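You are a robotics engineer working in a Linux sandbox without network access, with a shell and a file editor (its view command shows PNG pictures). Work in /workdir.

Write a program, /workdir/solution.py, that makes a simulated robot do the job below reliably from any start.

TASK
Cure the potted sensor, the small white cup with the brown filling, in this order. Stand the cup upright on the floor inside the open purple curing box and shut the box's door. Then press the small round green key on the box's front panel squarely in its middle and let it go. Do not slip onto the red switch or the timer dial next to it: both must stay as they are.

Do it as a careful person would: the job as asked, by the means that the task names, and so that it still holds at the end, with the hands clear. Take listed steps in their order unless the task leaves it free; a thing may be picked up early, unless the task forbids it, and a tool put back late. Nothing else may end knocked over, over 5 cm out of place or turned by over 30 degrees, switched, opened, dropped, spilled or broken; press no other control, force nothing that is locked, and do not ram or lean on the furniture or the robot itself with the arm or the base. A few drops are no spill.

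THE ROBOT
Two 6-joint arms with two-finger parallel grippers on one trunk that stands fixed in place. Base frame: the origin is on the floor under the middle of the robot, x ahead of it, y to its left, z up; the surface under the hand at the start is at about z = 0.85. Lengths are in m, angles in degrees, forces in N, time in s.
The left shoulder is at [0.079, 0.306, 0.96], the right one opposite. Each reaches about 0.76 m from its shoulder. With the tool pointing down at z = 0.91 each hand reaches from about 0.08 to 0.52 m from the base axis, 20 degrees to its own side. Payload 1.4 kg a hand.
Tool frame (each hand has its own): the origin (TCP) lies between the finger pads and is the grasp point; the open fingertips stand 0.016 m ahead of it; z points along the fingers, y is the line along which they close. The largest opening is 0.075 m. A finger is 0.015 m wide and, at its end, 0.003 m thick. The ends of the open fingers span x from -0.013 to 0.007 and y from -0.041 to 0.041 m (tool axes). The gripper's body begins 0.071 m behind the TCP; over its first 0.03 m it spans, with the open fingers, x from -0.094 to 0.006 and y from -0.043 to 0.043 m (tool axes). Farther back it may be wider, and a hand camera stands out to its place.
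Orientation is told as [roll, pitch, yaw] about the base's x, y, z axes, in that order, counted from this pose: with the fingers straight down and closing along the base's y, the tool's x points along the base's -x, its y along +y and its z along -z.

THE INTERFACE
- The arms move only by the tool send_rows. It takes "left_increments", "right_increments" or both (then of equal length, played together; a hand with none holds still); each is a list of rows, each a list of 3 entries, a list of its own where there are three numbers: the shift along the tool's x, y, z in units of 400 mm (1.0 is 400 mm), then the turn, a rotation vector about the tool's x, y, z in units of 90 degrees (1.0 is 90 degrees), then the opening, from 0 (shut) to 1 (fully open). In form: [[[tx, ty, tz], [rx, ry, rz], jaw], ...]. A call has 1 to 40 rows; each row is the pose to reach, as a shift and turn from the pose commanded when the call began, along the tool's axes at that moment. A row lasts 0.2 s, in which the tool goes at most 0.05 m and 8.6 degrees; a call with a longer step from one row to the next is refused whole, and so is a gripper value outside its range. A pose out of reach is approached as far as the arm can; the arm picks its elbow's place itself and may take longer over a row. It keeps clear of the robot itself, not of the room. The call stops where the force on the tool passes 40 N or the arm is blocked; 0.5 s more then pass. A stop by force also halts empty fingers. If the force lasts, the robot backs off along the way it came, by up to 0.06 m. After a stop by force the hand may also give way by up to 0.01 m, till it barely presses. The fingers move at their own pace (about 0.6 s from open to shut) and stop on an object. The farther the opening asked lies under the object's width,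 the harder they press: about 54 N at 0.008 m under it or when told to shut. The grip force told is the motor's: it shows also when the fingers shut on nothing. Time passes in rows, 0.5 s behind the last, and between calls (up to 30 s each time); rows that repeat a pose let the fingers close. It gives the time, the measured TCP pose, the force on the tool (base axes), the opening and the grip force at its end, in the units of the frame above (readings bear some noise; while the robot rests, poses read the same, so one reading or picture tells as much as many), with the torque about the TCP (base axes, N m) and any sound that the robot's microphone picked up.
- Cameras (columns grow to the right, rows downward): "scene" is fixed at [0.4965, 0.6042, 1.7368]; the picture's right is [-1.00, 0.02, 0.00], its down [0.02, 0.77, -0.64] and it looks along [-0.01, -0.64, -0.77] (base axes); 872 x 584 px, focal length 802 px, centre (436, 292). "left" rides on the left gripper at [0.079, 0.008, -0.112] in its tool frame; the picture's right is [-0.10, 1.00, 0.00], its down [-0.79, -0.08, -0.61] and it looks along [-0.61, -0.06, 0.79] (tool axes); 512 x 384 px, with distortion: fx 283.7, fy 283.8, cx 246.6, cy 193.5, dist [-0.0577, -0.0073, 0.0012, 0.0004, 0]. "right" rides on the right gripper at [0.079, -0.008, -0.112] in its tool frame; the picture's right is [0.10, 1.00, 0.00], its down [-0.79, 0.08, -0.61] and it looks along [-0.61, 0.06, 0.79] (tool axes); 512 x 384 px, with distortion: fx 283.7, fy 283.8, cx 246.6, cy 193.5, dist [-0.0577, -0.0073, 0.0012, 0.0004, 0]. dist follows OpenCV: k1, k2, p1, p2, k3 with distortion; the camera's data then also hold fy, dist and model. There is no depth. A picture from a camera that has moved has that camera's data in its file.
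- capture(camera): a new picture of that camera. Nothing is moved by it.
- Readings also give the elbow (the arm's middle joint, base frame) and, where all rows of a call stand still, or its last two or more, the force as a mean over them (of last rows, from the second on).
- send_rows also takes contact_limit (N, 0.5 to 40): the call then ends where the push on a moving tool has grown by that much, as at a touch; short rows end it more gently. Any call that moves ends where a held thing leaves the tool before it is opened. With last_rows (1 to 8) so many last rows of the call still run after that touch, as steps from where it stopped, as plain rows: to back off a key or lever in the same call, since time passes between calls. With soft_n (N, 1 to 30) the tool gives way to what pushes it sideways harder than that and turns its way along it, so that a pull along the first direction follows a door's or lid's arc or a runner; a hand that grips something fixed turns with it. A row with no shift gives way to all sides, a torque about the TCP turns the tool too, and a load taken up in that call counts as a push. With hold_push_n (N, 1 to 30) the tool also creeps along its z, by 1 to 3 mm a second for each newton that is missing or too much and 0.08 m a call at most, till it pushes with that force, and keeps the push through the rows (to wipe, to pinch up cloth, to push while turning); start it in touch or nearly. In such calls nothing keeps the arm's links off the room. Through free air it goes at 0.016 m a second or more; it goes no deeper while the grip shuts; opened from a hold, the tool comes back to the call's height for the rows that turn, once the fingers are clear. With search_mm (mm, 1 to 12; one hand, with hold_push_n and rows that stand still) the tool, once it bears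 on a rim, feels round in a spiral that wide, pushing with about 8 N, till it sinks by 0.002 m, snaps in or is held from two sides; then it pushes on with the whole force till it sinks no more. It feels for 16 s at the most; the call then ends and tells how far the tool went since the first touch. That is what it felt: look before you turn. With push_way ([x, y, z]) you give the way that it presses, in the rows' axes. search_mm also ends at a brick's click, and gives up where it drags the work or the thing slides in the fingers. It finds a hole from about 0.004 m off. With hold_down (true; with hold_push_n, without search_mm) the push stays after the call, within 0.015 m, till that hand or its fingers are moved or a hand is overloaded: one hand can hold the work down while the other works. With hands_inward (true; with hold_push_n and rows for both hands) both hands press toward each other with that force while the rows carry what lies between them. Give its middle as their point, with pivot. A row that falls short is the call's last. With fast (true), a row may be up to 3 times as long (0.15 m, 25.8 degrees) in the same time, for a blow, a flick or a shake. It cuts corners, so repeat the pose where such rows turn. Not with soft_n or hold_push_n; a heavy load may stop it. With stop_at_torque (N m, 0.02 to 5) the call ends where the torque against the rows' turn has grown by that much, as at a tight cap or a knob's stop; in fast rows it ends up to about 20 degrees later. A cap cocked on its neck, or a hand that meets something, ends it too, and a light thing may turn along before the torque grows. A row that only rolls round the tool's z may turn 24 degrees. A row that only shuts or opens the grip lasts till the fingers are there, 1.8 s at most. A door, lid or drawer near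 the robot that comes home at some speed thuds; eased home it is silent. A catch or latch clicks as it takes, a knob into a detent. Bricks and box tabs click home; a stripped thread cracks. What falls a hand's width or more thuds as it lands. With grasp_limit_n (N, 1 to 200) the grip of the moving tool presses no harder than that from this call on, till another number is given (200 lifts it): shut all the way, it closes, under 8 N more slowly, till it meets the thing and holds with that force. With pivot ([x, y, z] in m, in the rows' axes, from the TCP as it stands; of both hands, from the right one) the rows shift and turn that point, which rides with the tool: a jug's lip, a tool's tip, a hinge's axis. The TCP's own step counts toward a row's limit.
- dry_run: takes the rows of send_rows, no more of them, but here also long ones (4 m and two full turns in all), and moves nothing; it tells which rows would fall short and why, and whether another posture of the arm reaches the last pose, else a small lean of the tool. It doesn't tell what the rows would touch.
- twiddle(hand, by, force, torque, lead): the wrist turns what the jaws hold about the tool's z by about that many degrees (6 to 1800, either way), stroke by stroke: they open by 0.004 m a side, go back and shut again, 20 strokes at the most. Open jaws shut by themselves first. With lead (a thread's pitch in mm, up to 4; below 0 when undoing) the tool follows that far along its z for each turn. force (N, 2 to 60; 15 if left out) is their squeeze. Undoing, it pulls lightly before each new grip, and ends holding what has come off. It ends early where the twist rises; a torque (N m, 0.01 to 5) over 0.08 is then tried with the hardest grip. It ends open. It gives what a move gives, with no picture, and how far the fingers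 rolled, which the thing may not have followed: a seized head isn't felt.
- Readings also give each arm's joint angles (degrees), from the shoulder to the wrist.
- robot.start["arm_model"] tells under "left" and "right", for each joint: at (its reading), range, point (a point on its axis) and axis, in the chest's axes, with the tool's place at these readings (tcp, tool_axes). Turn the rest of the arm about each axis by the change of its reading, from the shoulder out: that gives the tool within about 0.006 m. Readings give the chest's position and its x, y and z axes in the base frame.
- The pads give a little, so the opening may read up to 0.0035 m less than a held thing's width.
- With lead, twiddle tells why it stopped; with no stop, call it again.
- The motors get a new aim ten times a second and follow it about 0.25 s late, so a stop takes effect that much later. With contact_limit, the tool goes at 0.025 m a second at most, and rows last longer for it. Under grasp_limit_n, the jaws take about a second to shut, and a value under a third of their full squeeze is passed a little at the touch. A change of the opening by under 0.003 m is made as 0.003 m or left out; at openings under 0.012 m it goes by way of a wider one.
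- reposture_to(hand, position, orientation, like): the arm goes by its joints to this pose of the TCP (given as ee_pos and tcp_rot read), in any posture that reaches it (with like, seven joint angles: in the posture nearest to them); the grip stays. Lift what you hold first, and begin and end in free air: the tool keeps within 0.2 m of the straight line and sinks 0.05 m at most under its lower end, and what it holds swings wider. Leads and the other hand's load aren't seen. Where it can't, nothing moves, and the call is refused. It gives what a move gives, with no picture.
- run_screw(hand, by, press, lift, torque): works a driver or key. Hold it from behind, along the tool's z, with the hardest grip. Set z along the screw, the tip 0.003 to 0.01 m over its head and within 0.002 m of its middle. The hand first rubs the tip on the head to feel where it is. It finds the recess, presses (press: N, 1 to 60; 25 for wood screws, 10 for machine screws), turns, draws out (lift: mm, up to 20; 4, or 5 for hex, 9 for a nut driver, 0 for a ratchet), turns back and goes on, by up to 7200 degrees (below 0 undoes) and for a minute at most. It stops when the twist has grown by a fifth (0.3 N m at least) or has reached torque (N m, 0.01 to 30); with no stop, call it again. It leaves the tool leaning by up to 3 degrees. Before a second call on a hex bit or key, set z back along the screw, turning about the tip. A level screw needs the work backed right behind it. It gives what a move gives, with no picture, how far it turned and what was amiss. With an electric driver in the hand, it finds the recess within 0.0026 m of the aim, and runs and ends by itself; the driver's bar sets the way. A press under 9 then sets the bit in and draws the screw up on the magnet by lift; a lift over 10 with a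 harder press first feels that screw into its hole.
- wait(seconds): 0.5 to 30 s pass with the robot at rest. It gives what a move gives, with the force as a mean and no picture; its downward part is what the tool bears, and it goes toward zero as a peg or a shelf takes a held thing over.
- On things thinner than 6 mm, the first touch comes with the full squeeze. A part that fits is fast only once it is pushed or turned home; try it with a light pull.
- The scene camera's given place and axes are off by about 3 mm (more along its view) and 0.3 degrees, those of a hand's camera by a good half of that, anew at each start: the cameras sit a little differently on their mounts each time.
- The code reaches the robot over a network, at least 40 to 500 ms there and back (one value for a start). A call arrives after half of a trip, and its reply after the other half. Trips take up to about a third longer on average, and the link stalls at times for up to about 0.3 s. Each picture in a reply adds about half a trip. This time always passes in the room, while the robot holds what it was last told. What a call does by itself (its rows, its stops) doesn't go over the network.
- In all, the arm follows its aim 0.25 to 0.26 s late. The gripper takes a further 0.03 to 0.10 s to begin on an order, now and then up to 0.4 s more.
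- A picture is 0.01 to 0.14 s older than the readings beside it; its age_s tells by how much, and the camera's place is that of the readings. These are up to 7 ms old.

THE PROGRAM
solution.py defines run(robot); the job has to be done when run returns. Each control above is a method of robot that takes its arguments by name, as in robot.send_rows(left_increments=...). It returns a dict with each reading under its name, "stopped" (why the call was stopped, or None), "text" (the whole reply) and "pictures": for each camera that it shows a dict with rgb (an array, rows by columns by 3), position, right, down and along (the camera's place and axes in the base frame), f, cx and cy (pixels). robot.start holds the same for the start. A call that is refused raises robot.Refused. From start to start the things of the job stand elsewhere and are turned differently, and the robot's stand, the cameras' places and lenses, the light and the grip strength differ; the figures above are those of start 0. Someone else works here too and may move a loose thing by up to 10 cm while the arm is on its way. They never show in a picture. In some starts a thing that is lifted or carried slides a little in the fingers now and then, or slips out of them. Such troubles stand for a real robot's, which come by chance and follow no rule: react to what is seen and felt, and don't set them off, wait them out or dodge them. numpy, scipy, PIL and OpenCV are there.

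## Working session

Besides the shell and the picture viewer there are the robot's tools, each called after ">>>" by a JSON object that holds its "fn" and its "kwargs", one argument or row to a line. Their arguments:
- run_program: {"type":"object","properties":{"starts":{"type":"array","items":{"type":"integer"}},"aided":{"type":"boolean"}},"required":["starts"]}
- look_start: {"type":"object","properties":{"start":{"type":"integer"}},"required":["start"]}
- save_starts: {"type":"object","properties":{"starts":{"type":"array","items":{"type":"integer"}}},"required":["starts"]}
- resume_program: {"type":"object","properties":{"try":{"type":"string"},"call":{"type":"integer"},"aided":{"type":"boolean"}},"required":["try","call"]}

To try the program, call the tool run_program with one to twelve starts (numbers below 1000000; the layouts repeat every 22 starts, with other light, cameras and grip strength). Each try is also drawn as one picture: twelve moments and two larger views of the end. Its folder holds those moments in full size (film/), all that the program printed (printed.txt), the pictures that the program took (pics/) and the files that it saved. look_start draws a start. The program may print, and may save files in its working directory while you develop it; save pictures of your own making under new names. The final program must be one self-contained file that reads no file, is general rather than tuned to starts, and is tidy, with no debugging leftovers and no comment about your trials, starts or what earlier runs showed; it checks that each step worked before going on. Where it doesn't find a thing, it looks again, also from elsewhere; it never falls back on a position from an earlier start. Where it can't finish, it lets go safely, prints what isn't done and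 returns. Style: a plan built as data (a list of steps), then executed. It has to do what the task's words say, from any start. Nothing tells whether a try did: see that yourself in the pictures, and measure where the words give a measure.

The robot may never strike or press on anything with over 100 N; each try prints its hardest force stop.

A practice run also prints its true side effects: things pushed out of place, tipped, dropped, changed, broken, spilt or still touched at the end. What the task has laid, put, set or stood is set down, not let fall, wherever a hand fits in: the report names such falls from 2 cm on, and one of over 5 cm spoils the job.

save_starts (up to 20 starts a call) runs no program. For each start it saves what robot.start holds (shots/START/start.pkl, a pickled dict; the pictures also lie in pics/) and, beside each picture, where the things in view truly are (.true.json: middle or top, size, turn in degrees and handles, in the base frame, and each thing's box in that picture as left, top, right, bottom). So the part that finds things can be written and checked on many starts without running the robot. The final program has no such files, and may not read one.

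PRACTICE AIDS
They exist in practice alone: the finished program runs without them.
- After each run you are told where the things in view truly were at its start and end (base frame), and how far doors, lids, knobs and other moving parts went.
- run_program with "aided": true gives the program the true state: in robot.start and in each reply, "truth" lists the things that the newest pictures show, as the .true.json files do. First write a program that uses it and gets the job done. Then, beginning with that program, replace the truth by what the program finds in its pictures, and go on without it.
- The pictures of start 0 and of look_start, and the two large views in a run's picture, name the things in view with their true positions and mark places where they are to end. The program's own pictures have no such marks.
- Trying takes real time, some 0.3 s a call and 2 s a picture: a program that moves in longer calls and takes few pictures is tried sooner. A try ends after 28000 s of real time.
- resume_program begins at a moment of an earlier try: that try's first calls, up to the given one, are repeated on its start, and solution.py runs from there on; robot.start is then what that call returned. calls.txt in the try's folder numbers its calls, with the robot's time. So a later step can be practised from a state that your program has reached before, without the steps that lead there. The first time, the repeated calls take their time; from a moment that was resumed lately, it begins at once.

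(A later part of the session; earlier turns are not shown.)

View /workdir/runs/015_start0/film.png

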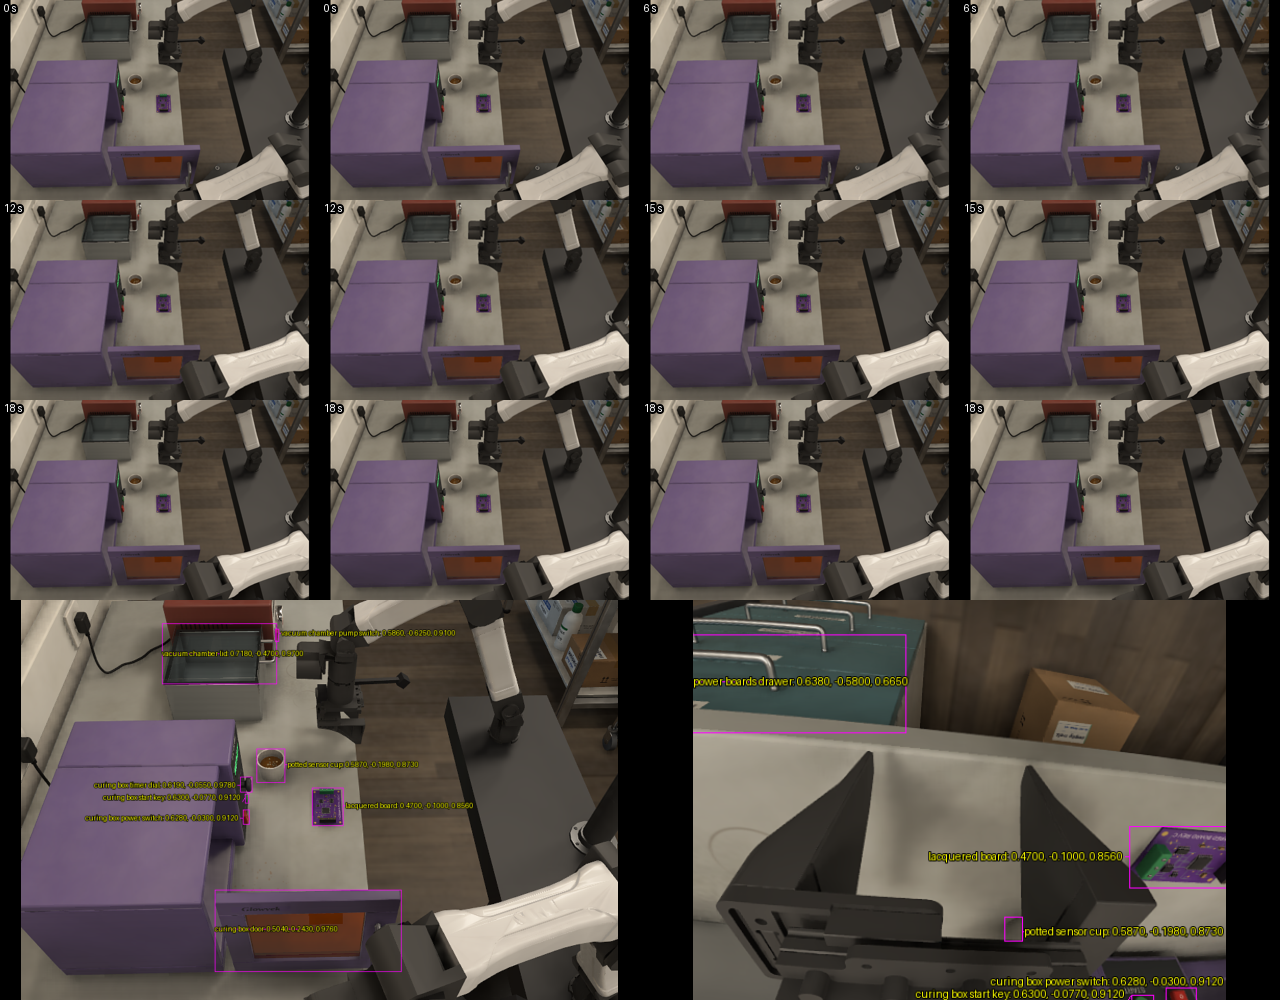

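```bash
cd /workdir; ls; cat mk.sh; wc -l src/*; cat src/a_head.py src/c_arm.py
```

```text
acc.py
ba.py
ba2.py
cover.py
dims.pkl
e1.py
e2.py
e3.py
explib.py
hb.py
held.pkl
kin.py
mk.sh
o1.txt
o2.txt
ov.py
pics
rep.py
runs
sheet.py
shots
solution.py
src
src_v1
start0
t1.py
t10.py
t11.py
t12.py
t2.py
t3.py
t4.py
t5.py
t6.py
t7.py
t8.py
t9.py
t_scene.py
tri.py
util.py
v
vis.py
cd /workdir; cat src/a_head.py src/b_vision.py src/c_arm.py src/d_job.py > vis.py
if [ "$1" = final ]; then cp vis.py solution.py; else cat vis.py src/z_dev.py > solution.py; fi
python3 -c "import solution"
  197 src/a_head.py
  360 src/b_vision.py
  204 src/c_arm.py
  500 src/d_job.py
   26 src/y_slip.py
  122 src/z_dev.py
 1409 total
"""Cure the potted sensor: stand the cup in the curing box, shut the door, press the start key.

The scene camera finds the box and the cup. The hand cameras measure where a hand truly is against
the box, and where the cup and the key are against the hand. Lengths are in m, angles in degrees.
"""
from collections import Counter, namedtuple
from functools import lru_cache
from itertools import dropwhile, product

import cv2
import numpy as np
from scipy.ndimage import map_coordinates
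from scipy.spatial.transform import Rotation

UP = np.array([0.0, 0.0, 1.0])
BENCH_HEIGHT = 0.85

# The curing box in its own frame: the origin lies on the bench under the door's hinge, x points
# into the box, y to the left and z up. A block is a pair of opposite corners.
SILL, FLOOR = 0.018, 0.035
CASE = [
    ((SILL, -0.25, 0.009), (0.28, -0.001, FLOOR)),     # floor
    ((SILL, -0.25, 0.225), (0.28, -0.001, 0.239)),     # roof
    ((SILL, -0.015, 0.009), (0.28, -0.001, 0.239)),    # left wall
    ((0.238, -0.25, 0.009), (0.28, -0.001, 0.239)),    # back wall
    ((0.0, -0.359, 0.009), (0.28, -0.25, 0.239)),      # control column
]
CAVITY = ((SILL, -0.25, FLOOR), (0.238, -0.015, 0.225))
PANEL = ((-0.0002, -0.3543, 0.0142), (0.0, -0.2556, 0.234))
CONTROLS = [
    ((-0.024, -0.323, 0.11), (0.0, -0.287, 0.146)),    # timer dial
    ((-0.011, -0.338, 0.047), (0.0, -0.27, 0.077)),    # power switch and start key
]
DOOR_FRAME = [                                         # as it stands when shut
    ((0.0, -0.247, 0.0115), (0.0135, 0.001, 0.0485)),
    ((0.0, -0.247, 0.2025), (0.0135, 0.001, 0.2395)),
    ((0.0, -0.038, 0.0115), (0.0135, 0.001, 0.2395)),
    ((0.0, -0.247, 0.0115), (0.0135, -0.2025, 0.2395)),
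]
WINDOW = ((0.001, -0.2025, 0.0485), (0.0125, -0.038, 0.2025))
HANDLE = ((-0.038, -0.228, 0.064), (0.0, -0.216, 0.176))
BENCH = ((-2.0, -2.0, -1.0), (2.0, 2.0, 0.0))
NEIGHBOURS = [                                         # the rest of the bench is taken to be in use
    ((-0.12, 0.22, 0.0), (0.5, 1.5, 0.26)),
    ((-0.022, -1.5, 0.0), (0.5, -0.615, 0.128)),
    ((-0.06, -1.5, 0.0), (0.5, -0.68, 0.135)),
    ((-0.06, -1.5, 0.0), (0.5, -0.82, 0.22)),
]
KEY = np.array([-0.006, -0.327, 0.062])                # the middle of the key's face
KEY_RADIUS = 0.0092
SWITCH = np.array([-0.005, -0.28, 0.0626])
DISPLAY = ((-0.001, -0.349, 0.179), (-0.001, -0.261, 0.205))

CUP_HEIGHT, CUP_RIM, CUP_BORE, CUP_FOOT, CUP_FILLING = 0.045, 0.03, 0.0274, 0.0255, 0.024

# The hand in the tool frame.
FINGERTIP = np.array([0.0025, 0.0, 0.016])
FINGER_EDGE = np.array([(0.0026, 0.014), (0.004, 0.008), (0.0056, 0.0), (0.0074, -0.01),
                        (0.0105, -0.02), (0.0149, -0.03), (0.0227, -0.05), (0.0233, -0.06)])
FINGER_FACE = 0.007                                    # x of the face that the hand camera sees


class Trouble(Exception):
    """A step did not go as planned; it may be tried again."""


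# ---------------------------------------------------------------------------------- geometry

def turn(axes, angles):
    return Rotation.from_euler(axes, angles, degrees=True).as_matrix()


def spin(vector):
    return Rotation.from_rotvec(vector, degrees=True).as_matrix()


def spin_of(matrix):
    return Rotation.from_matrix(matrix).as_rotvec(degrees=True)


def unit(v):
    return v / np.linalg.norm(v, axis=-1, keepdims=True)


def bearing(v):
    return np.degrees(np.arctan2(v[1], v[0]))


def level(yaw):
    return turn("z", yaw)[:, 0]


TOOL_DOWN = np.diag([-1.0, 1.0, -1.0])


def aim(yaw, dip, roll=0.0):
    """Tool axes for fingers that point toward `yaw` and `dip` below the horizontal."""
    return turn("ZY", [yaw, dip - 90]) @ TOOL_DOWN @ turn("z", roll)


class Pose(namedtuple("Pose", "p R")):
    def outer(self, points):
        return np.asarray(points) @ self.R.T + self.p

    def inner(self, points):
        return (np.asarray(points) - self.p) @ self.R

    def shifted(self, shift):
        return Pose(self.p + shift, self.R)

    def times(self, other):
        return Pose(self.outer(other.p), self.R @ other.R)

    def inverse(self):
        return Pose(-self.p @ self.R, self.R.T)

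    def between(self, goal, share):
        return Pose(self.p + share * (goal.p - self.p), self.R @ spin(share * spin_of(self.R.T @ goal.R)))

    def towards(self, goal, step, swing):
        """Poses on the straight way to `goal`, at most `step` and `swing` apart."""
        shift, twist = goal.p - self.p, spin_of(self.R.T @ goal.R)
        count = int(max(np.linalg.norm(shift) / step, np.linalg.norm(twist) / swing)) + 1
        return [self.between(goal, row / count) for row in range(1, count + 1)]


def corners(block):
    return np.array(list(product(*zip(*block))))


def block_distance(points, blocks):
    """Signed distance from each point to the nearest block."""
    low, high = np.moveaxis(np.asarray(blocks), 1, 0)
    gap = np.maximum(low - points[..., None, :], points[..., None, :] - high)
    return (np.linalg.norm(np.maximum(gap, 0), axis=-1) + np.minimum(gap.max(-1), 0)).min(-1)


def block_hits(origin, rays, blocks):
    """For each ray and block, the multiple of the ray at which it enters (inf for a miss)."""
    ends = (np.asarray(blocks)[None] - origin) / (rays[:, None, None, :] + 1e-12)
    enter, leave = ends.min(2).max(2), ends.max(2).min(2)
    return np.where((enter < leave) & (enter > 0), enter, np.inf)


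def block_edges(blocks, spacing=0.006):
    """Points along the longer edges of blocks, and the edges' directions."""
    points, ways = [], []
    for (low, high), axis, side, end in product(np.asarray(blocks), range(3), (0, 1), (0, 1)):
        count = int((high - low)[axis] / spacing)
        if count >= 3:
            share = np.zeros((count, 3))
            share[:, axis] = (np.arange(count) + 0.5) / count
            share[:, (axis + 1) % 3], share[:, (axis + 2) % 3] = side, end
            points.append(low + share * (high - low))
            ways.append(np.tile(np.eye(3)[axis], (count, 1)))
    return np.vstack(points), np.vstack(ways)


class Box(namedtuple("Box", "pose door")):
    """The curing box: its frame and how far its door is open."""

    @property
    def yaw(self):
        return bearing(self.pose.R[:, 0])

    @property
    def door_pose(self):
        return Pose(self.pose.p, self.pose.R @ turn("z", -self.door))

    def first_hit(self, origin, rays):
        """Where each ray meets the box, and whether it is purple there (0.5: partly)."""
        groups = ((self.pose, CASE + [PANEL]), (self.door_pose, DOOR_FRAME + [WINDOW]))
        hits = np.hstack([block_hits(pose.inner(origin), rays @ pose.R, blocks)
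                          for pose, blocks in groups])
        depth = hits.min(1)
        purple = np.array([1.0] * len(CASE) + [0.0] + [1.0] * len(DOOR_FRAME) + [0.0])[hits.argmin(1)]
        spots = self.pose.inner(origin + np.minimum(depth, 99)[:, None] * rays)
        inside = (block_distance(spots, [CAVITY]) < 0.001) & (spots[:, 0] > 0.04)
        return depth, np.where(inside, 0.5, purple) * np.isfinite(depth)


def cup_ring(cup, radius, depth, angles):
    """Points round a cup, whose pose has its origin in the middle of the rim and z up its axis."""
    angles = np.radians(angles)
    return cup.outer(np.stack([radius * np.cos(angles), radius * np.sin(angles),
                               np.full(len(angles), -depth)], 1))


def cup_hull(cup):
    angles = np.arange(0, 360, 30)
    return np.vstack([cup_ring(cup, CUP_RIM, 0.0, angles), cup_ring(cup, CUP_FOOT, CUP_HEIGHT, angles)])


def lean(cup):
    return np.degrees(np.arccos(np.clip(cup.R[2, 2], -1, 1)))


# -------------------------------------------------------------------------------------- arms

UPPER_ARM, FOREARM, WRIST_LINK, SHOULDER_OFFSET = 0.264, 0.2522, 0.0741, 0.02
WRIST = np.array([-0.0444, 0.0, -0.1662])              # in the tool frame
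# The joints: heading, slope of the upper arm, bend of the elbow, the wrist's pitch, yaw and roll.
JOINT_RANGE = np.array([(-100, -20, 16, -70, -84, -114), (100, 165, 155, 98, 84, 114)])
FRICTION = np.array([0.2, 0.68, 0.45, 0.48, 0.32, 0.28])   # how far each joint trails its aim
FLAW_SPREAD = np.array([1.0, 1.0, 1.0, 2.0, 2.0, 2.0, 0.006, 0.006, 0.004])
GRIP_FORCE = 12


def joint_angles(shoulder, tool):
    """The joints that put the tool there; the bend is 0 if that is out of reach."""
    wrist = tool.outer(WRIST) - shoulder
    heading = bearing(wrist)
    x, y, z = (turn("z", -heading) @ tool.R).T
    slope = np.arctan2(z[2], z[0])
    above = np.array([-np.sin(slope), 0, np.cos(slope)])
    out = np.hypot(*wrist[:2]) - WRIST_LINK * np.cos(slope) - SHOULDER_OFFSET
    up = wrist[2] - WRIST_LINK * np.sin(slope)
    bend = np.arccos(np.clip((out ** 2 + up ** 2 - UPPER_ARM ** 2 - FOREARM ** 2) / (2 * UPPER_ARM * FOREARM), -1, 1))
    lift = np.arctan2(up, out) + np.arctan2(FOREARM * np.sin(bend), UPPER_ARM + FOREARM * np.cos(bend))
    return np.r_[heading, np.degrees([lift, bend, lift - bend - slope, np.arcsin(z[1]),
                                      np.arctan2(y @ above, -x @ above)])]


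def skeleton(shoulder, joints):
    """Shoulder, elbow, end of the forearm and wrist, and the axes of the wrist's link."""
    heading, lift, bend, pitch = joints[:4]
    slopes = np.array([0, lift, lift - bend, lift - bend - pitch])
    links = np.outer(np.cos(np.radians(slopes)), level(heading)) + np.outer(np.sin(np.radians(slopes)), UP)
    lengths = np.array([SHOULDER_OFFSET, UPPER_ARM, FOREARM, WRIST_LINK])
    return shoulder + np.cumsum(links * lengths[:, None], 0), turn("ZY", [heading, -slopes[3]])


def tool_pose(shoulder, joints):
    points, link = skeleton(shoulder, joints)
    axes = link @ turn("ZYZ", [joints[4], 90, joints[5]])
    return Pose(points[3] - axes @ WRIST, axes)


def finger_points(opening, side):
    """Points over the back of a finger, in the tool frame."""
    return np.array([(x, side * (opening / 2 + thickness), z) for thickness, z in FINGER_EDGE
                     for x in np.linspace(FINGER_FACE, np.interp(z, [-0.06, 0.014], [-0.09, -0.001]), 4)])


@lru_cache
def hand_balls(opening):
    """Middles and radii of balls that mark the hand's outside, in the tool frame."""
    body = [(x, y, z) for x in np.linspace(-0.094, 0.006, 5) for y in (-0.045, 0.045) for z in (-0.071, -0.1)]
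    body += [(x, y, z) for x in (-0.094, 0.006) for y in (-0.022, 0, 0.022) for z in (-0.071, -0.1)]
    parts = [(finger_points(opening, 1), 0.0), (finger_points(opening, -1), 0.0), (body, 0.0),
             ([(-0.044, 0, z) for z in (-0.11, -0.14, -0.17)], 0.032),
             ([(0.082, y, -0.117) for y in (-0.008, 0.008)], 0.016), ([(0.04, 0, -0.125)], 0.014)]
    return (np.vstack([points for points, _ in parts]),
            np.concatenate([np.full(len(points), radius) for points, radius in parts]))


class Arm:
    """One arm. Poses are true ones: what the cameras have shown of the arm's flaws is allowed for."""

    def __init__(self, robot, side):
        self.robot, self.side = robot, side
        self.outward = 1 if side == "left" else -1
        self.shoulder = np.array(robot.start["chest position"]) + [0.06, 0.3 * self.outward, 0]
        self.flaws = np.zeros(len(FLAW_SPREAD))        # offsets of the joints and of the shoulder
        self.lens_shift = np.zeros(3)                  # of the hand camera, in the tool frame
        self.lags, self.lead = np.array([-FRICTION, FRICTION]), np.zeros(6)
        self.jaw, self.held, self.clicked = 1.0, None, False   # held: the cup's pose in the tool frame
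        self.note(robot.start)
        self.command, self.in_step = self.read, False

    def note(self, reply):
        self.read = Pose(np.array(reply[self.side + "_ee_pos"]), turn("xyz", reply[self.side + "_tcp_rot"]) @ TOOL_DOWN)
        self.joints = joint_angles(self.shoulder, self.read)
        self.readings = reply[self.side + "_joint angles"]
        self.opening, self.force = reply[self.side + "_opening"], np.array(reply[self.side + "_ft_force"])
        self.clicked |= "click" in str(reply.get("heard"))

    def flawed(self, flaws):
        return tool_pose(self.shoulder + flaws[6:], self.joints + flaws[:6])

    @property
    def tool(self):
        return self.flawed(self.flaws)

    def joints_for(self, tool):
        return joint_angles(self.shoulder + self.flaws[6:], tool) - self.flaws[:6]

    def learn(self, tool):
        """Take the least change of the flaws that explains the tool being seen at this pose."""
        def miss(flaws):
            guess = self.flawed(flaws)
            return np.r_[tool.p - guess.p, spin_of(tool.R @ guess.R.T)]

        for _ in range(2):
            base = miss(self.flaws)
            slopes = np.column_stack([base - miss(self.flaws + nudge) for nudge in np.diag(FLAW_SPREAD / 10)])
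            self.flaws = self.flaws + FLAW_SPREAD / 10 * np.linalg.lstsq(slopes, base, rcond=None)[0]

    def heading(self, point):
        return bearing(point - self.shoulder)

    def tucked(self, heading, reach=0.22, height=1.05, dip=62):
        return Pose(self.shoulder * [1, 1, 0] + reach * level(heading) + height * UP, aim(heading, dip))

    @property
    def rest(self):
        return self.tucked(45 * self.outward)

    @property
    def rests(self):
        return np.linalg.norm(self.tool.p - self.rest.p) < 0.04

    def clearance(self, tool, box, opening, others=()):
        """The least gap between the arm, with its tool there, and the room; -1 if it can't get there."""
        joints = self.joints_for(tool)
        if np.any(joints < JOINT_RANGE[0]) or np.any(joints > JOINT_RANGE[1]):
            return -1.0
        (shoulder, elbow, knuckle, wrist), link = skeleton(self.shoulder + self.flaws[6:], joints + self.flaws[:6])
        limbs = np.vstack([np.linspace(shoulder, elbow, 6), np.linspace(elbow, knuckle, 10),
                           [(knuckle + wrist) / 2, wrist + 0.03 * link[:, 2], wrist + 0.06 * link[:, 2]]])
        points, radii = hand_balls(round(opening, 3))
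        points, radii = np.vstack([tool.outer(points), limbs]), np.r_[radii, np.full(len(limbs), 0.032)]
        gaps = np.minimum(block_distance(box.pose.inner(points), CASE + CONTROLS + NEIGHBOURS + [BENCH, *others]),
                          block_distance(box.door_pose.inner(points), DOOR_FRAME + [WINDOW, HANDLE]))
        return (gaps - radii).min()

    def send(self, commands, **options):
        for first in range(0, len(commands), 40):
            part, start = commands[first:first + 40], self.command
            rows = [[list(start.inner(pose.p) / 0.4), list(spin_of(start.R.T @ pose.R) / 90), self.jaw]
                    for pose in part]
            reply = self.robot.send_rows(**{self.side + "_increments": rows}, **options)
            self.note(reply)
            self.command = part[-1]
            if reply["stopped"]:
                self.command, self.lead, self.in_step = self.read, np.zeros(6), False
                raise Trouble(f"the {self.side} arm was stopped: {reply['stopped']}")

    def get_in_step(self):
        """After a stop the arm's aim is unknown: set it anew, in free air."""
        if not self.in_step:
            pose = self.read
            angles = Rotation.from_matrix(pose.R @ TOOL_DOWN).as_euler("xyz", degrees=True)
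            self.note(self.robot.reposture_to(hand=self.side, position=list(pose.p), orientation=list(angles),
                                              like=self.readings))
            self.command, self.lead, self.in_step = pose, np.zeros(6), True

    def follow(self, poses, touching=False):
        """Lead the tool through the poses, aiming each joint ahead by as much as it trails."""
        commands, last = [self.command], self.joints
        for pose in poses:
            joints = self.joints_for(pose)
            self.lead, last = np.clip(self.lead + 10 * (joints - last), *self.lags), joints
            commands += commands[-1].towards(tool_pose(self.shoulder, joints + self.lead), 0.045, 8)
        self.send(commands[1:])
        if not touching:
            lag = joint_angles(self.shoulder, self.command) - self.joints
            sure = np.clip(lag, np.outer([-3.5, 0.0], FRICTION), np.outer([0.0, 3.5], FRICTION))
            self.lags = np.sort(np.where(self.lead == self.lags, sure, self.lags), 0)
            self.lead = np.clip(lag, *self.lags)

    def go(self, goal, step=0.03, within=0.01, touching=False):
        """Move straight to a pose, easing into it so that no joint overshoots, and correct what is left."""
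        way = [self.tool] + self.tool.towards(goal, step, 6)
        self.follow(way[1:-1] + [way[-2].between(goal, share) for share in (0.55, 0.82, 0.94, 1.0)], touching)
        for _ in range(0 if touching else 3):
            if np.linalg.norm(self.tool.p - goal.p) > within:
                self.follow([goal])

    def set_jaw(self, jaw):
        if jaw != self.jaw:
            self.jaw = jaw
            self.send([self.command] * 6, grasp_limit_n=GRIP_FORCE)

    @property
    def grips_cup(self):
        return self.jaw == 0 and 0.048 < self.opening < 0.066

    def view(self):
        view, tool = View(self.robot.capture(camera=self.side)["pictures"][self.side]), self.tool
        view.camera = tool.times(self.read.inverse().times(view.camera).shifted(self.lens_shift))
        return view

    def place_lens(self):
        """Measure where the camera sits on the hand, by the shut fingers that it sees."""
        fingers = FingerOutline(self.tool).fit(self.view(), [0.002] * 3, (8, 5, 3, 2, 2))
        if fingers.share > 0.6:
            self.lens_shift = self.lens_shift - fingers.found

    def hide_hand(self, view):
        """Mark what the hand and its load hide in a picture from its camera."""
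        tool = self.tool
        for side in (1, -1):
            back = finger_points(self.opening, side)
            inner = back * [1, 0, 1] + [0, side * self.opening / 2, 0]
            view.hide(tool.outer(np.vstack([back, inner])), 7)
        view.hide(tool.outer(corners(((-0.094, -0.05, -0.1), (0.008, 0.05, -0.058)))))
        if self.held:
            view.hide(cup_hull(tool.times(self.held)), 8)
```

```bash
cd /workdir; cat src/d_job.py
```

```text
# --------------------------------------------------------------------------------------- job

OPEN = 0.075
GRIP_DEPTH = 0.007                                     # of the tool under the cup's rim
STEEP, FLAT = 45.0, 31.0                               # dips of the fingers: to fetch, and to load
LANE = -0.088                                          # x of the free strip of bench along the box
CARRY, HOVER = 0.026, 0.011                            # of the cup's foot over bench and box floor
ON_FLOOR, DEEP_ENOUGH = 0.046, 0.06                    # least x of the cup: to stand, and to stay
PUSH_HEIGHT = 0.218                                    # on the door's frame, above its handle
# Places from which the hand looks at the cup: how far back and up, and the dip.
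SIGHTINGS = [(0.075, 0.095, 60), (0.12, 0.11, 52), (0.16, 0.13, 48), (0.2, 0.14, 46), (0.25, 0.16, 46), (0.32, 0.17, 44)]
LINE_UPS = [(0.035, 0.06, STEEP), (0.055, 0.06, STEEP), (0.075, 0.06, STEEP)]

Loading = namedtuple("Loading", "arm x y yaw dip")


class Job:
    def __init__(self, robot):
        self.robot = robot
        self.arms = [Arm(robot, "right"), Arm(robot, "left")]
        self.box = self.loading = None
        self.cup, self.seen = None, False              # its last known pose; whether it was seen there
        self.latched = self.started = False

    # Looking

    def scene(self):
        return View(self.robot.capture(camera="scene")["pictures"]["scene"])

    def outlooks(self):
        """Pictures of the bench from more and more places."""
        yield self.scene()
        self.rest_arms()
        yield self.scene()
        for arm in self.arms:
            for heading in (25, -10, -35):
                self.travel(arm, arm.tucked(heading * arm.outward, 0.32, 1.15, 56))
                view = arm.view()
                arm.hide_hand(view)
                yield view
            self.travel(arm, arm.tucked(70 * arm.outward))
            yield self.scene()

    def look(self, arm, wide=False):
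        """A picture from the hand; the box in it tells where the hand truly is."""
        view = arm.view()
        arm.hide_hand(view)
        outline = BoxOutline(self.box, arm.tool.p)
        if wide:
            fit = outline.fit(view, [0.012] * 3 + [4] * 3 + [2], (8, 5, 3, 2, 2),
                              (55, [-5, 0, 5], [0.94, 1, 1.06]))
        else:
            fit = outline.fit(view, [0.003] * 3 + [0.8] * 3 + [0.7], (6, 4, 3, 2, 2), (14, [0], [1]))
        view.placed = fit.count > (110 if wide else 50) and fit.share > 0.5
        if view.placed:
            correction = self.box.pose.times(fit.found.pose.inverse())
            arm.learn(correction.times(arm.tool))
            view.camera = correction.times(view.camera)
        return view

    def take_bearings(self, arm):
        """Measure an arm against the whole front of the box."""
        for back, height in ((-0.15, 0.13), (-0.19, 0.17)):
            spot = self.box.pose.outer([back, -0.22, height])
            self.travel(arm, self.clearest(arm, [Pose(spot, aim(arm.heading(spot) + swing, 42))
                                                 for swing in (0, -10, 10, -20, 20)]))
            if self.look(arm, wide=True).placed and self.look(arm).placed:
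                return
        raise Trouble(f"the {arm.side} camera does not find the box")

    def in_box(self, point):
        x, y, z = self.box.pose.inner(point)
        return SILL < x < 0.24 and -0.25 < y < 0 and z > CUP_HEIGHT + FLOOR / 2

    def on_bench(self, point):
        x, y, z = self.box.pose.inner(point)
        return -0.3 < x < 0.25 and -0.85 < y < 0.2 and (x < 0 or y < -0.36) and z < CUP_HEIGHT + FLOOR / 2

    def standing(self, point):
        """The pose of a cup that stands under this point, on the bench or in the box."""
        x, y, _ = self.box.pose.inner(point)
        return Pose(self.box.pose.outer([x, y, CUP_HEIGHT + FLOOR * self.in_box(point)]), np.eye(3))

    def cup_in(self, view, slack, tilt):
        return find_cup(view, lambda rim: self.on_bench(rim) or self.in_box(rim), slack, tilt)

    def search_cup(self):
        for view in self.outlooks():
            from_hand = view.distortion.any()
            cup = self.cup_in(view, 0.025, 3) if from_hand else self.cup_in(view, 0.008, 0.3)
            if cup:
                return self.standing(view.on_plane(view.project(cup.p), self.standing(cup.p).p)[0])
        raise Trouble("no upright cup is to be seen")

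    def measure_door(self):
        view = self.scene()
        fit = refit_box(view, Box(self.box.pose, door_angle(view, self.box)), [0.01] * 3 + [0.3] * 3 + [5])
        self.box = Box(self.box.pose, max(fit.found.door, 0.0))

    # Moving

    def cup_blocks(self):
        if self.cup is None:
            return []
        hull = self.box.pose.inner(cup_hull(self.cup))
        return [(hull.min(0), hull.max(0))]

    def clearest(self, arm, poses, enough=0.025):
        """Of the poses, the first with enough room round the arm, else the one with the most."""
        room = [min(arm.clearance(pose, self.box, arm.opening), enough) for pose in poses]
        if max(room) < 0.003:
            raise Trouble(f"the {arm.side} arm can't get there")
        return poses[int(np.argmax(room))]

    def room_along(self, arm, poses, opening, others=()):
        way = [step for start, end in zip(poses, poses[1:]) for step in start.towards(end, 0.02, 6)]
        return min(arm.clearance(pose, self.box, opening, others) for pose in way)

    def free_way(self, arm, goal):
        """The poses to pass on the shortest way that leaves room round the arm."""
        start, opening, cups = arm.tool, arm.opening, self.cup_blocks()
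        leave, come = ([[], [pose.shifted(-0.07 * pose.R[:, 2])], [pose.shifted(0.08 * UP)],
                        [arm.tucked(arm.heading(pose.p))]] for pose in (start, goal))
        ways = sorted((first + last for first in leave for last in come), key=lambda way: np.linalg.norm(
            np.diff([pose.p for pose in [start, *way, goal]], axis=0), axis=1).sum())
        wanted = min(0.03, *(0.8 * arm.clearance(pose, self.box, opening, cups) for pose in (start, goal)))
        room = []
        for way in ways:
            room.append(self.room_along(arm, [start, *way, goal], opening, cups))
            if room[-1] >= max(wanted, -0.01):
                break
        if max(room) < max(min(0.002, wanted), -0.01):
            raise Trouble(f"there is no free way for the {arm.side} arm")
        return ways[int(np.argmax(room))]

    def travel(self, arm, goal, within=0.01):
        """Move the empty hand to a pose, straight or round what stands in the way."""
        for pose in self.free_way(arm, goal) if self.box else []:
            arm.go(pose)
        arm.go(goal, within=within)

    def rest_arms(self, busy=None):
        for arm in self.arms:
            if arm is not busy and not arm.rests:
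                self.travel(arm, arm.rest)

    def ready_to_grasp(self, arm):
        self.rest_arms(arm)
        arm.set_jaw(1.0)
        if not arm.flaws.any():
            self.take_bearings(arm)

    def way_out(self, tool):
        """The poses by which the open hand leaves the cup, and the box if it is in there."""
        back = tool.shifted(-0.035 * tool.R[:, 2])
        x, y, _ = self.box.pose.inner(back.p)
        if x > -0.04 and -0.25 < y < 0:
            return [back, back.shifted(-(x + 0.07) * self.box.pose.R[:, 0])]
        return [back, tool.shifted(-0.06 * tool.R[:, 2])]

    def back_out(self, arm):
        for pose in self.way_out(arm.tool):
            arm.go(pose, 0.012)

    # Handling the cup

    def poses_before(self, yaw, places):
        return [Pose(self.cup.p - back * level(yaw) + up * UP, aim(yaw, dip)) for back, up, dip in places]

    def grip_pose(self, yaw, dip):
        return Pose(self.cup.p - GRIP_DEPTH * UP, aim(yaw, dip))

    def grasp(self, arm, yaw, dip):
        """Line the hand up with the cup, close in to this attitude, and grip."""
        self.ready_to_grasp(arm)
        self.seen = False
        for _ in range(3):
            self.travel(arm, self.clearest(arm, self.poses_before(yaw, LINE_UPS), 0.015), within=0.003)
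            fit = fit_cup(self.look(arm), self.cup, 0.015, 2)
            if fit.share < 0.7 or fit.count < 40:
                raise Trouble("the cup is not in front of the hand")
            self.cup = fit.found
            if abs(arm.tool.inner(self.cup.p)[1]) < 0.005:
                break
        arm.go(self.grip_pose(yaw, dip), 0.012, within=0.003)
        arm.held = arm.tool.inverse().times(self.cup)
        arm.set_jaw(0.0)
        self.check_grip(arm)

    def check_grip(self, arm):
        if not arm.grips_cup:
            raise Trouble("the cup is not in the hand")

    def watch_cup(self, arm):
        """See how the cup sits in the fingers now."""
        view = self.look(arm)
        view.hidden[:] = 0
        held, arm.held = arm.held, None
        arm.hide_hand(view)
        fit = fit_cup(view, arm.tool.times(held), 0.008, 4)
        arm.held = arm.tool.inverse().times(fit.found) if fit.share > 0.7 and fit.count > 20 else held

    def holding(self, arm, x, y, z, axes):
        """The tool's pose that has the held cup's foot at x, y of the box, and its lowest point at z."""
        cup = Pose(np.zeros(3), axes).times(arm.held)
        foot = cup.outer([0, 0, -CUP_HEIGHT])
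        return Pose(self.box.pose.outer([x, y, z]) - [foot[0], foot[1], cup_hull(cup)[:, 2].min()], axes)

    def carry(self, arm, x, y, z, axes, step=0.02, within=0.004):
        arm.go(self.holding(arm, x, y, z, axes), step, within)
        self.check_grip(arm)
        self.watch_cup(arm)

    def set_down(self, arm, x, y, z, axes):
        arm.go(self.holding(arm, x, y, z + 0.004, axes), 0.006, within=0.003)
        arm.go(self.holding(arm, x, y, z - 0.003, axes), 0.004, touching=True)
        self.let_go(arm)

    def let_go(self, arm):
        self.cup, arm.held = self.standing(arm.tool.outer(arm.held.p)), None
        arm.set_jaw(1.0)
        self.back_out(arm)

    def plan_loading(self, arms):
        """The arm, place and attitude that leave the widest margins, to the box and to its doorway."""
        def margin(loading, whole):
            arm, x, y, yaw, dip = loading
            start, end, down = (Pose(self.box.pose.outer([depth, y, FLOOR + lift + CUP_HEIGHT - GRIP_DEPTH]),
                                     aim(yaw, dip)) for depth, lift in ((LANE, HOVER), (x, HOVER), (x, 0)))
            least = min(0.45 * (x - ON_FLOOR), (arm.joints_for(end)[2] - 10) / 1000, 0.002 * 2 ** ((dip - 18) / 3))
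            if whole:
                return min(least, self.room_along(arm, [start, end], 0.06),
                           self.room_along(arm, [down, *self.way_out(down)], OPEN))
            if least < 0.006:
                return least
            return min(least, arm.clearance(end, self.box, 0.06), arm.clearance(down, self.box, OPEN))

        options = [Loading(arm, x, y, arm.heading(self.box.pose.outer([x, y, 0])) + swing, dip)
                   for arm, x, y, swing, dip in product(arms, np.arange(0.052, 0.069, 0.004),
                                                        np.arange(-0.19, -0.125, 0.01), range(-15, 16, 5), (27, 24, 21))]
        options = sorted(options, key=lambda loading: -margin(loading, False))[:30]
        best = max(options, key=lambda loading: margin(loading, True))
        if margin(best, True) < 0.002:
            raise Trouble("no arm can carry the cup into the box")
        return best

    def plan_grasp(self):
        """The arm, yaw and dip that leave the most room at the cup and just before it."""
        def room(option):
            arm, yaw, dip = option
            grip = self.grip_pose(yaw, dip)
            lifted = grip.shifted(CARRY * UP)
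            return min(arm.clearance(grip, self.box, OPEN), (arm.joints_for(lifted)[2] - 14) / 1000, 0.018,
                       max(arm.clearance(pose, self.box, OPEN) for pose in self.poses_before(yaw, LINE_UPS)))

        if self.cup_at_door():
            return self.loading.arm, self.loading.yaw, FLAT
        best = max(((arm, arm.heading(self.cup.p) + swing, dip) for arm, swing, dip
                    in product(self.arms, sorted(range(-60, 61, 10), key=abs), (STEEP, 40, 35))), key=room)
        if room(best) < 0:
            raise Trouble("the cup stands where no hand fits round it")
        return best

    def recover(self):
        """After trouble: put down what is held, and draw the hands back into free air."""
        for arm in self.arms:
            arm.get_in_step()
            if arm.held and arm.grips_cup:
                x, y, z = self.box.pose.inner(arm.tool.times(arm.held).outer([0, 0, -CUP_HEIGHT]))
                inside = x > SILL + CUP_FOOT and -0.25 < y < 0
                if not inside and y > -0.42:
                    x = LANE
                    self.carry(arm, x, y, z, arm.tool.R)
                self.set_down(arm, x, y, FLOOR * inside, arm.tool.R)
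            elif arm.held:
                self.let_go(arm)
            elif self.box and arm.clearance(arm.tool, self.box, arm.opening, self.cup_blocks()) < 0.02:
                self.back_out(arm)
        if self.box:
            self.measure_door()

    # The steps, and their checks

    def survey(self):
        for arm in self.arms:
            if arm.jaw:
                arm.set_jaw(0.0)
                arm.go(arm.tool.shifted(0.1 * UP))
                arm.place_lens()
        self.box = next(filter(None, map(find_box, self.outlooks())), None)
        if self.box is None:
            raise Trouble("the box is not to be seen")
        self.rest_arms()
        for arm in self.arms:
            arm.get_in_step()
        self.box = find_box(self.scene()) or self.box
        self.loading = self.plan_loading(self.arms)

    def box_found(self):
        return self.loading is not None

    def sight_cup(self):
        """Look into the cup from close above, where it was last known or where a search shows it."""
        self.seen = False
        self.cup = expected = self.cup or self.search_cup()
        try:
            arm, yaw, _ = self.plan_grasp()
            self.ready_to_grasp(arm)
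            self.travel(arm, self.clearest(arm, self.poses_before(yaw, SIGHTINGS)
                                           + self.poses_before(arm.heading(expected.p), SIGHTINGS)))
        finally:
            self.cup = None
        view = self.look(arm)
        self.cup = self.cup_in(view, 0.02, 2)
        if self.cup is None and self.in_box(expected.p):      # the filling hardly shows in there
            fit = fit_cup(view, expected, 0.02, 2)
            self.cup = fit.found if fit.share > 0.6 and fit.count > 50 else None
        self.seen = self.cup is not None and np.linalg.norm(self.cup.p - expected.p) < 0.035

    def cup_seen(self):
        return self.seen and lean(self.cup) < 12

    def fetch_cup(self):
        arm, yaw, dip = self.plan_grasp()
        self.grasp(arm, yaw, dip)
        x, y, _ = self.box.pose.inner(self.cup.p)
        self.carry(arm, x, y, CARRY, aim(yaw, dip), 0.01)
        y = np.clip(y, -0.44, self.loading.y)
        self.carry(arm, LANE, y, CARRY, aim(yaw, dip))
        for y in sorted({y, self.loading.y}):
            axes = aim(0.6 * arm.heading(self.box.pose.outer([LANE, y, 0])) + 0.4 * self.box.yaw, STEEP)
            self.carry(arm, LANE, y, CARRY, axes)
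        self.set_down(arm, LANE, y, 0.0, axes)

    def cup_at_door(self):
        spot = self.box.pose.inner(self.cup.p)
        return self.in_box(self.cup.p) or np.linalg.norm(spot[:2] - [LANE, self.loading.y]) < 0.025

    def load_cup(self):
        arm, x, y, yaw, dip = self.loading = self.plan_loading([self.loading.arm])
        height = FLOOR + HOVER
        self.grasp(arm, yaw, FLAT)
        self.carry(arm, LANE, y, height, aim(yaw, dip), 0.012)
        self.carry(arm, -0.02, y, height, aim(yaw, dip), within=0.002)
        axes = self.clearest(arm, [self.holding(arm, x, y, height, aim(yaw, dip - less)) for less in (0, 2, 4, 6)],
                             0.009).R
        self.carry(arm, x, y, height, axes, 0.012, within=0.003)
        self.set_down(arm, x, y, FLOOR, axes)

    def cup_in_box(self):
        return self.in_box(self.cup.p)

    def nudge_cup(self):
        """Slide the cup farther in, with the shut fingertips low on its wall."""
        def behind(gap):
            return Pose(wall - gap * level(yaw) - axes @ FINGERTIP, axes)

        arm, _, _, yaw, dip = self.loading
        axes, push = aim(yaw, dip), DEEP_ENOUGH + 0.018 - self.box.pose.inner(self.cup.p)[0]
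        wall = self.standing(self.cup.p).outer([0, 0, -0.6 * CUP_HEIGHT]) - CUP_BORE * level(yaw)
        arm.set_jaw(0.0)
        self.travel(arm, behind(0.045))
        self.look(arm)
        arm.go(behind(0.008), 0.012, within=0.002)
        self.cup, self.seen = self.cup.shifted(push * level(yaw)), False
        arm.go(behind(-push), 0.005, touching=True)
        arm.go(behind(0.06), 0.012)

    def cup_well_inside(self):
        return self.box.pose.inner(self.cup.p)[0] > DEEP_ENOUGH

    def door_stroke(self, arm, blend, dip, reach):
        """The poses in which this arm's fingertips push the door as far as they can, by door angle."""
        stroke = {}
        for angle in np.r_[np.arange(self.box.door + 9, 4, -3), 3]:
            door = Box(self.box.pose, angle).door_pose
            spot, inward = door.outer([0, -reach, PUSH_HEIGHT]), door.R[:, 0]
            axes = aim((1 - blend) * arm.heading(spot) + blend * (self.box.yaw - angle), dip)
            pose = Pose(spot - axes @ FINGERTIP, axes)
            if arm.clearance(pose.shifted(-0.012 * inward), Box(self.box.pose, min(angle, self.box.door)), 0.0) < 0.007:
                break
            stroke[angle] = pose
        return stroke

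    def push_until_click(self, arm, pose, way, step, most, hardest):
        """Push on from a pose, step by step, till one step past a click or till it gets too hard."""
        start = arm.force
        for depth in np.arange(step, most, step):
            clicked = arm.clicked
            arm.follow([pose.shifted(depth * way)], touching=True)
            if clicked or (start - arm.force) @ way > hardest:
                break

    def shut_door(self):
        """Push the door shut, or as far as one arm can."""
        styles = product((0.205, 0.228), (8, -6), (0.4, 0.55, 0.3), self.arms)
        arm, stroke = max(((arm, self.door_stroke(arm, blend, dip, reach)) for reach, dip, blend, arm in styles),
                          key=lambda option: len(option[1]))
        if len(stroke) < 3:
            raise Trouble("no arm reaches the door")
        poses, angle = list(stroke.values()), min(stroke)
        inward = Box(self.box.pose, angle).door_pose.R[:, 0]
        self.rest_arms(arm)
        arm.set_jaw(0.0)
        self.travel(arm, poses[0].shifted(-0.03 * poses[0].R[:, 2]))
        self.look(arm, wide=True)
        arm.go(poses[0], within=0.004)
        arm.clicked = False
        try:
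            arm.follow(poses[1:], touching=True)
            if angle < 4:
                self.push_until_click(arm, poses[-1], inward, 0.003, 0.04, 30)
        finally:
            self.latched |= arm.clicked
        arm.go(arm.tool.shifted(-0.025 * inward - 0.04 * arm.tool.R[:, 2]), 0.015)
        self.box = Box(self.box.pose, angle)
        self.rest_arms()
        self.measure_door()

    def door_shut(self):
        return self.box.door < (5 if self.latched else 1.5)

    def press_key(self):
        def poised(gap):
            return Pose(key - gap * inward - axes @ FINGERTIP, axes)

        self.box = Box(self.box.pose, 0.0)
        key, inward, axes = self.box.pose.outer(KEY), self.box.pose.R[:, 0], aim(self.box.yaw, 8, -90)
        arm = max(self.arms, key=lambda arm: min(arm.clearance(poised(0.02), self.box, 0.0), 0.008))
        self.rest_arms(arm)
        arm.set_jaw(0.0)
        self.travel(arm, poised(0.09).shifted(0.03 * UP))
        if not self.look(arm, wide=True).placed:
            raise Trouble("the panel is not to be seen")
        arm.go(poised(0.04), within=0.004)
        view = self.look(arm)
        key, display = find_key(view, self.box), read_display(view, self.box)
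        if key is None:
            raise Trouble("the green key is not to be seen")
        for gap in (0.02, 0.009, 0.007, 0.005):
            arm.go(poised(gap), 0.008, within=0.001)
            view = self.look(arm)
            aside = np.linalg.norm(np.cross(arm.tool.outer(FINGERTIP) - key, inward))
            if gap < 0.01 and view.placed and aside < 0.0015:
                break
        if aside > 0.003 or not view.placed:
            raise Trouble("the fingertips are not lined up with the key")
        arm.clicked = False
        try:
            self.push_until_click(arm, poised(0.003), inward, 0.002, 0.03, 25)
        finally:
            self.started = arm.clicked
        arm.go(poised(0.04), 0.015)
        self.started |= np.nanmean(np.abs(read_display(self.look(arm), self.box) - display)) > 0.12

    def cure_started(self):
        return self.started

    def hands_clear(self):
        return all(arm.rests for arm in self.arms)

    def attempt(self, action):
        """Carry out an action, and tell whether it went without trouble."""
        try:
            action(self)
        except (Trouble, self.robot.Refused) as trouble:
            print("Trouble:", trouble)
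            return False
        return True


Step = namedtuple("Step", "what do done tries")

PLAN = [
    Step("find the curing box", Job.survey, Job.box_found, 2),
    Step("see where the cup stands", Job.sight_cup, Job.cup_seen, 30),
    Step("bring the cup in front of the box", Job.fetch_cup, Job.cup_at_door, 8),
    Step("stand the cup in the box", Job.load_cup, Job.cup_in_box, 8),
    Step("have the cup well clear of the doorway", Job.nudge_cup, Job.cup_well_inside, 3),
    Step("shut the door", Job.shut_door, Job.door_shut, 5),
    Step("press the start key", Job.press_key, Job.cure_started, 3),
    Step("take the hands away", Job.rest_arms, Job.hands_clear, 3),
]


def run(robot):
    """Work on the first step whose check fails, till all hold or that step has had its tries."""
    job, tries = Job(robot), Counter()
    while pending := list(dropwhile(lambda step: step.done(job), PLAN)):
        step = pending[0]
        if tries[step] == step.tries:
            job.attempt(Job.recover)
            job.attempt(Job.rest_arms)
            print("Not done:", "; ".join(step.what for step in pending))
            return
        tries[step] += 1
        if not job.attempt(step.do):
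            job.attempt(Job.recover)
    print("The cup is in the shut box, and the start key was pressed.")
```

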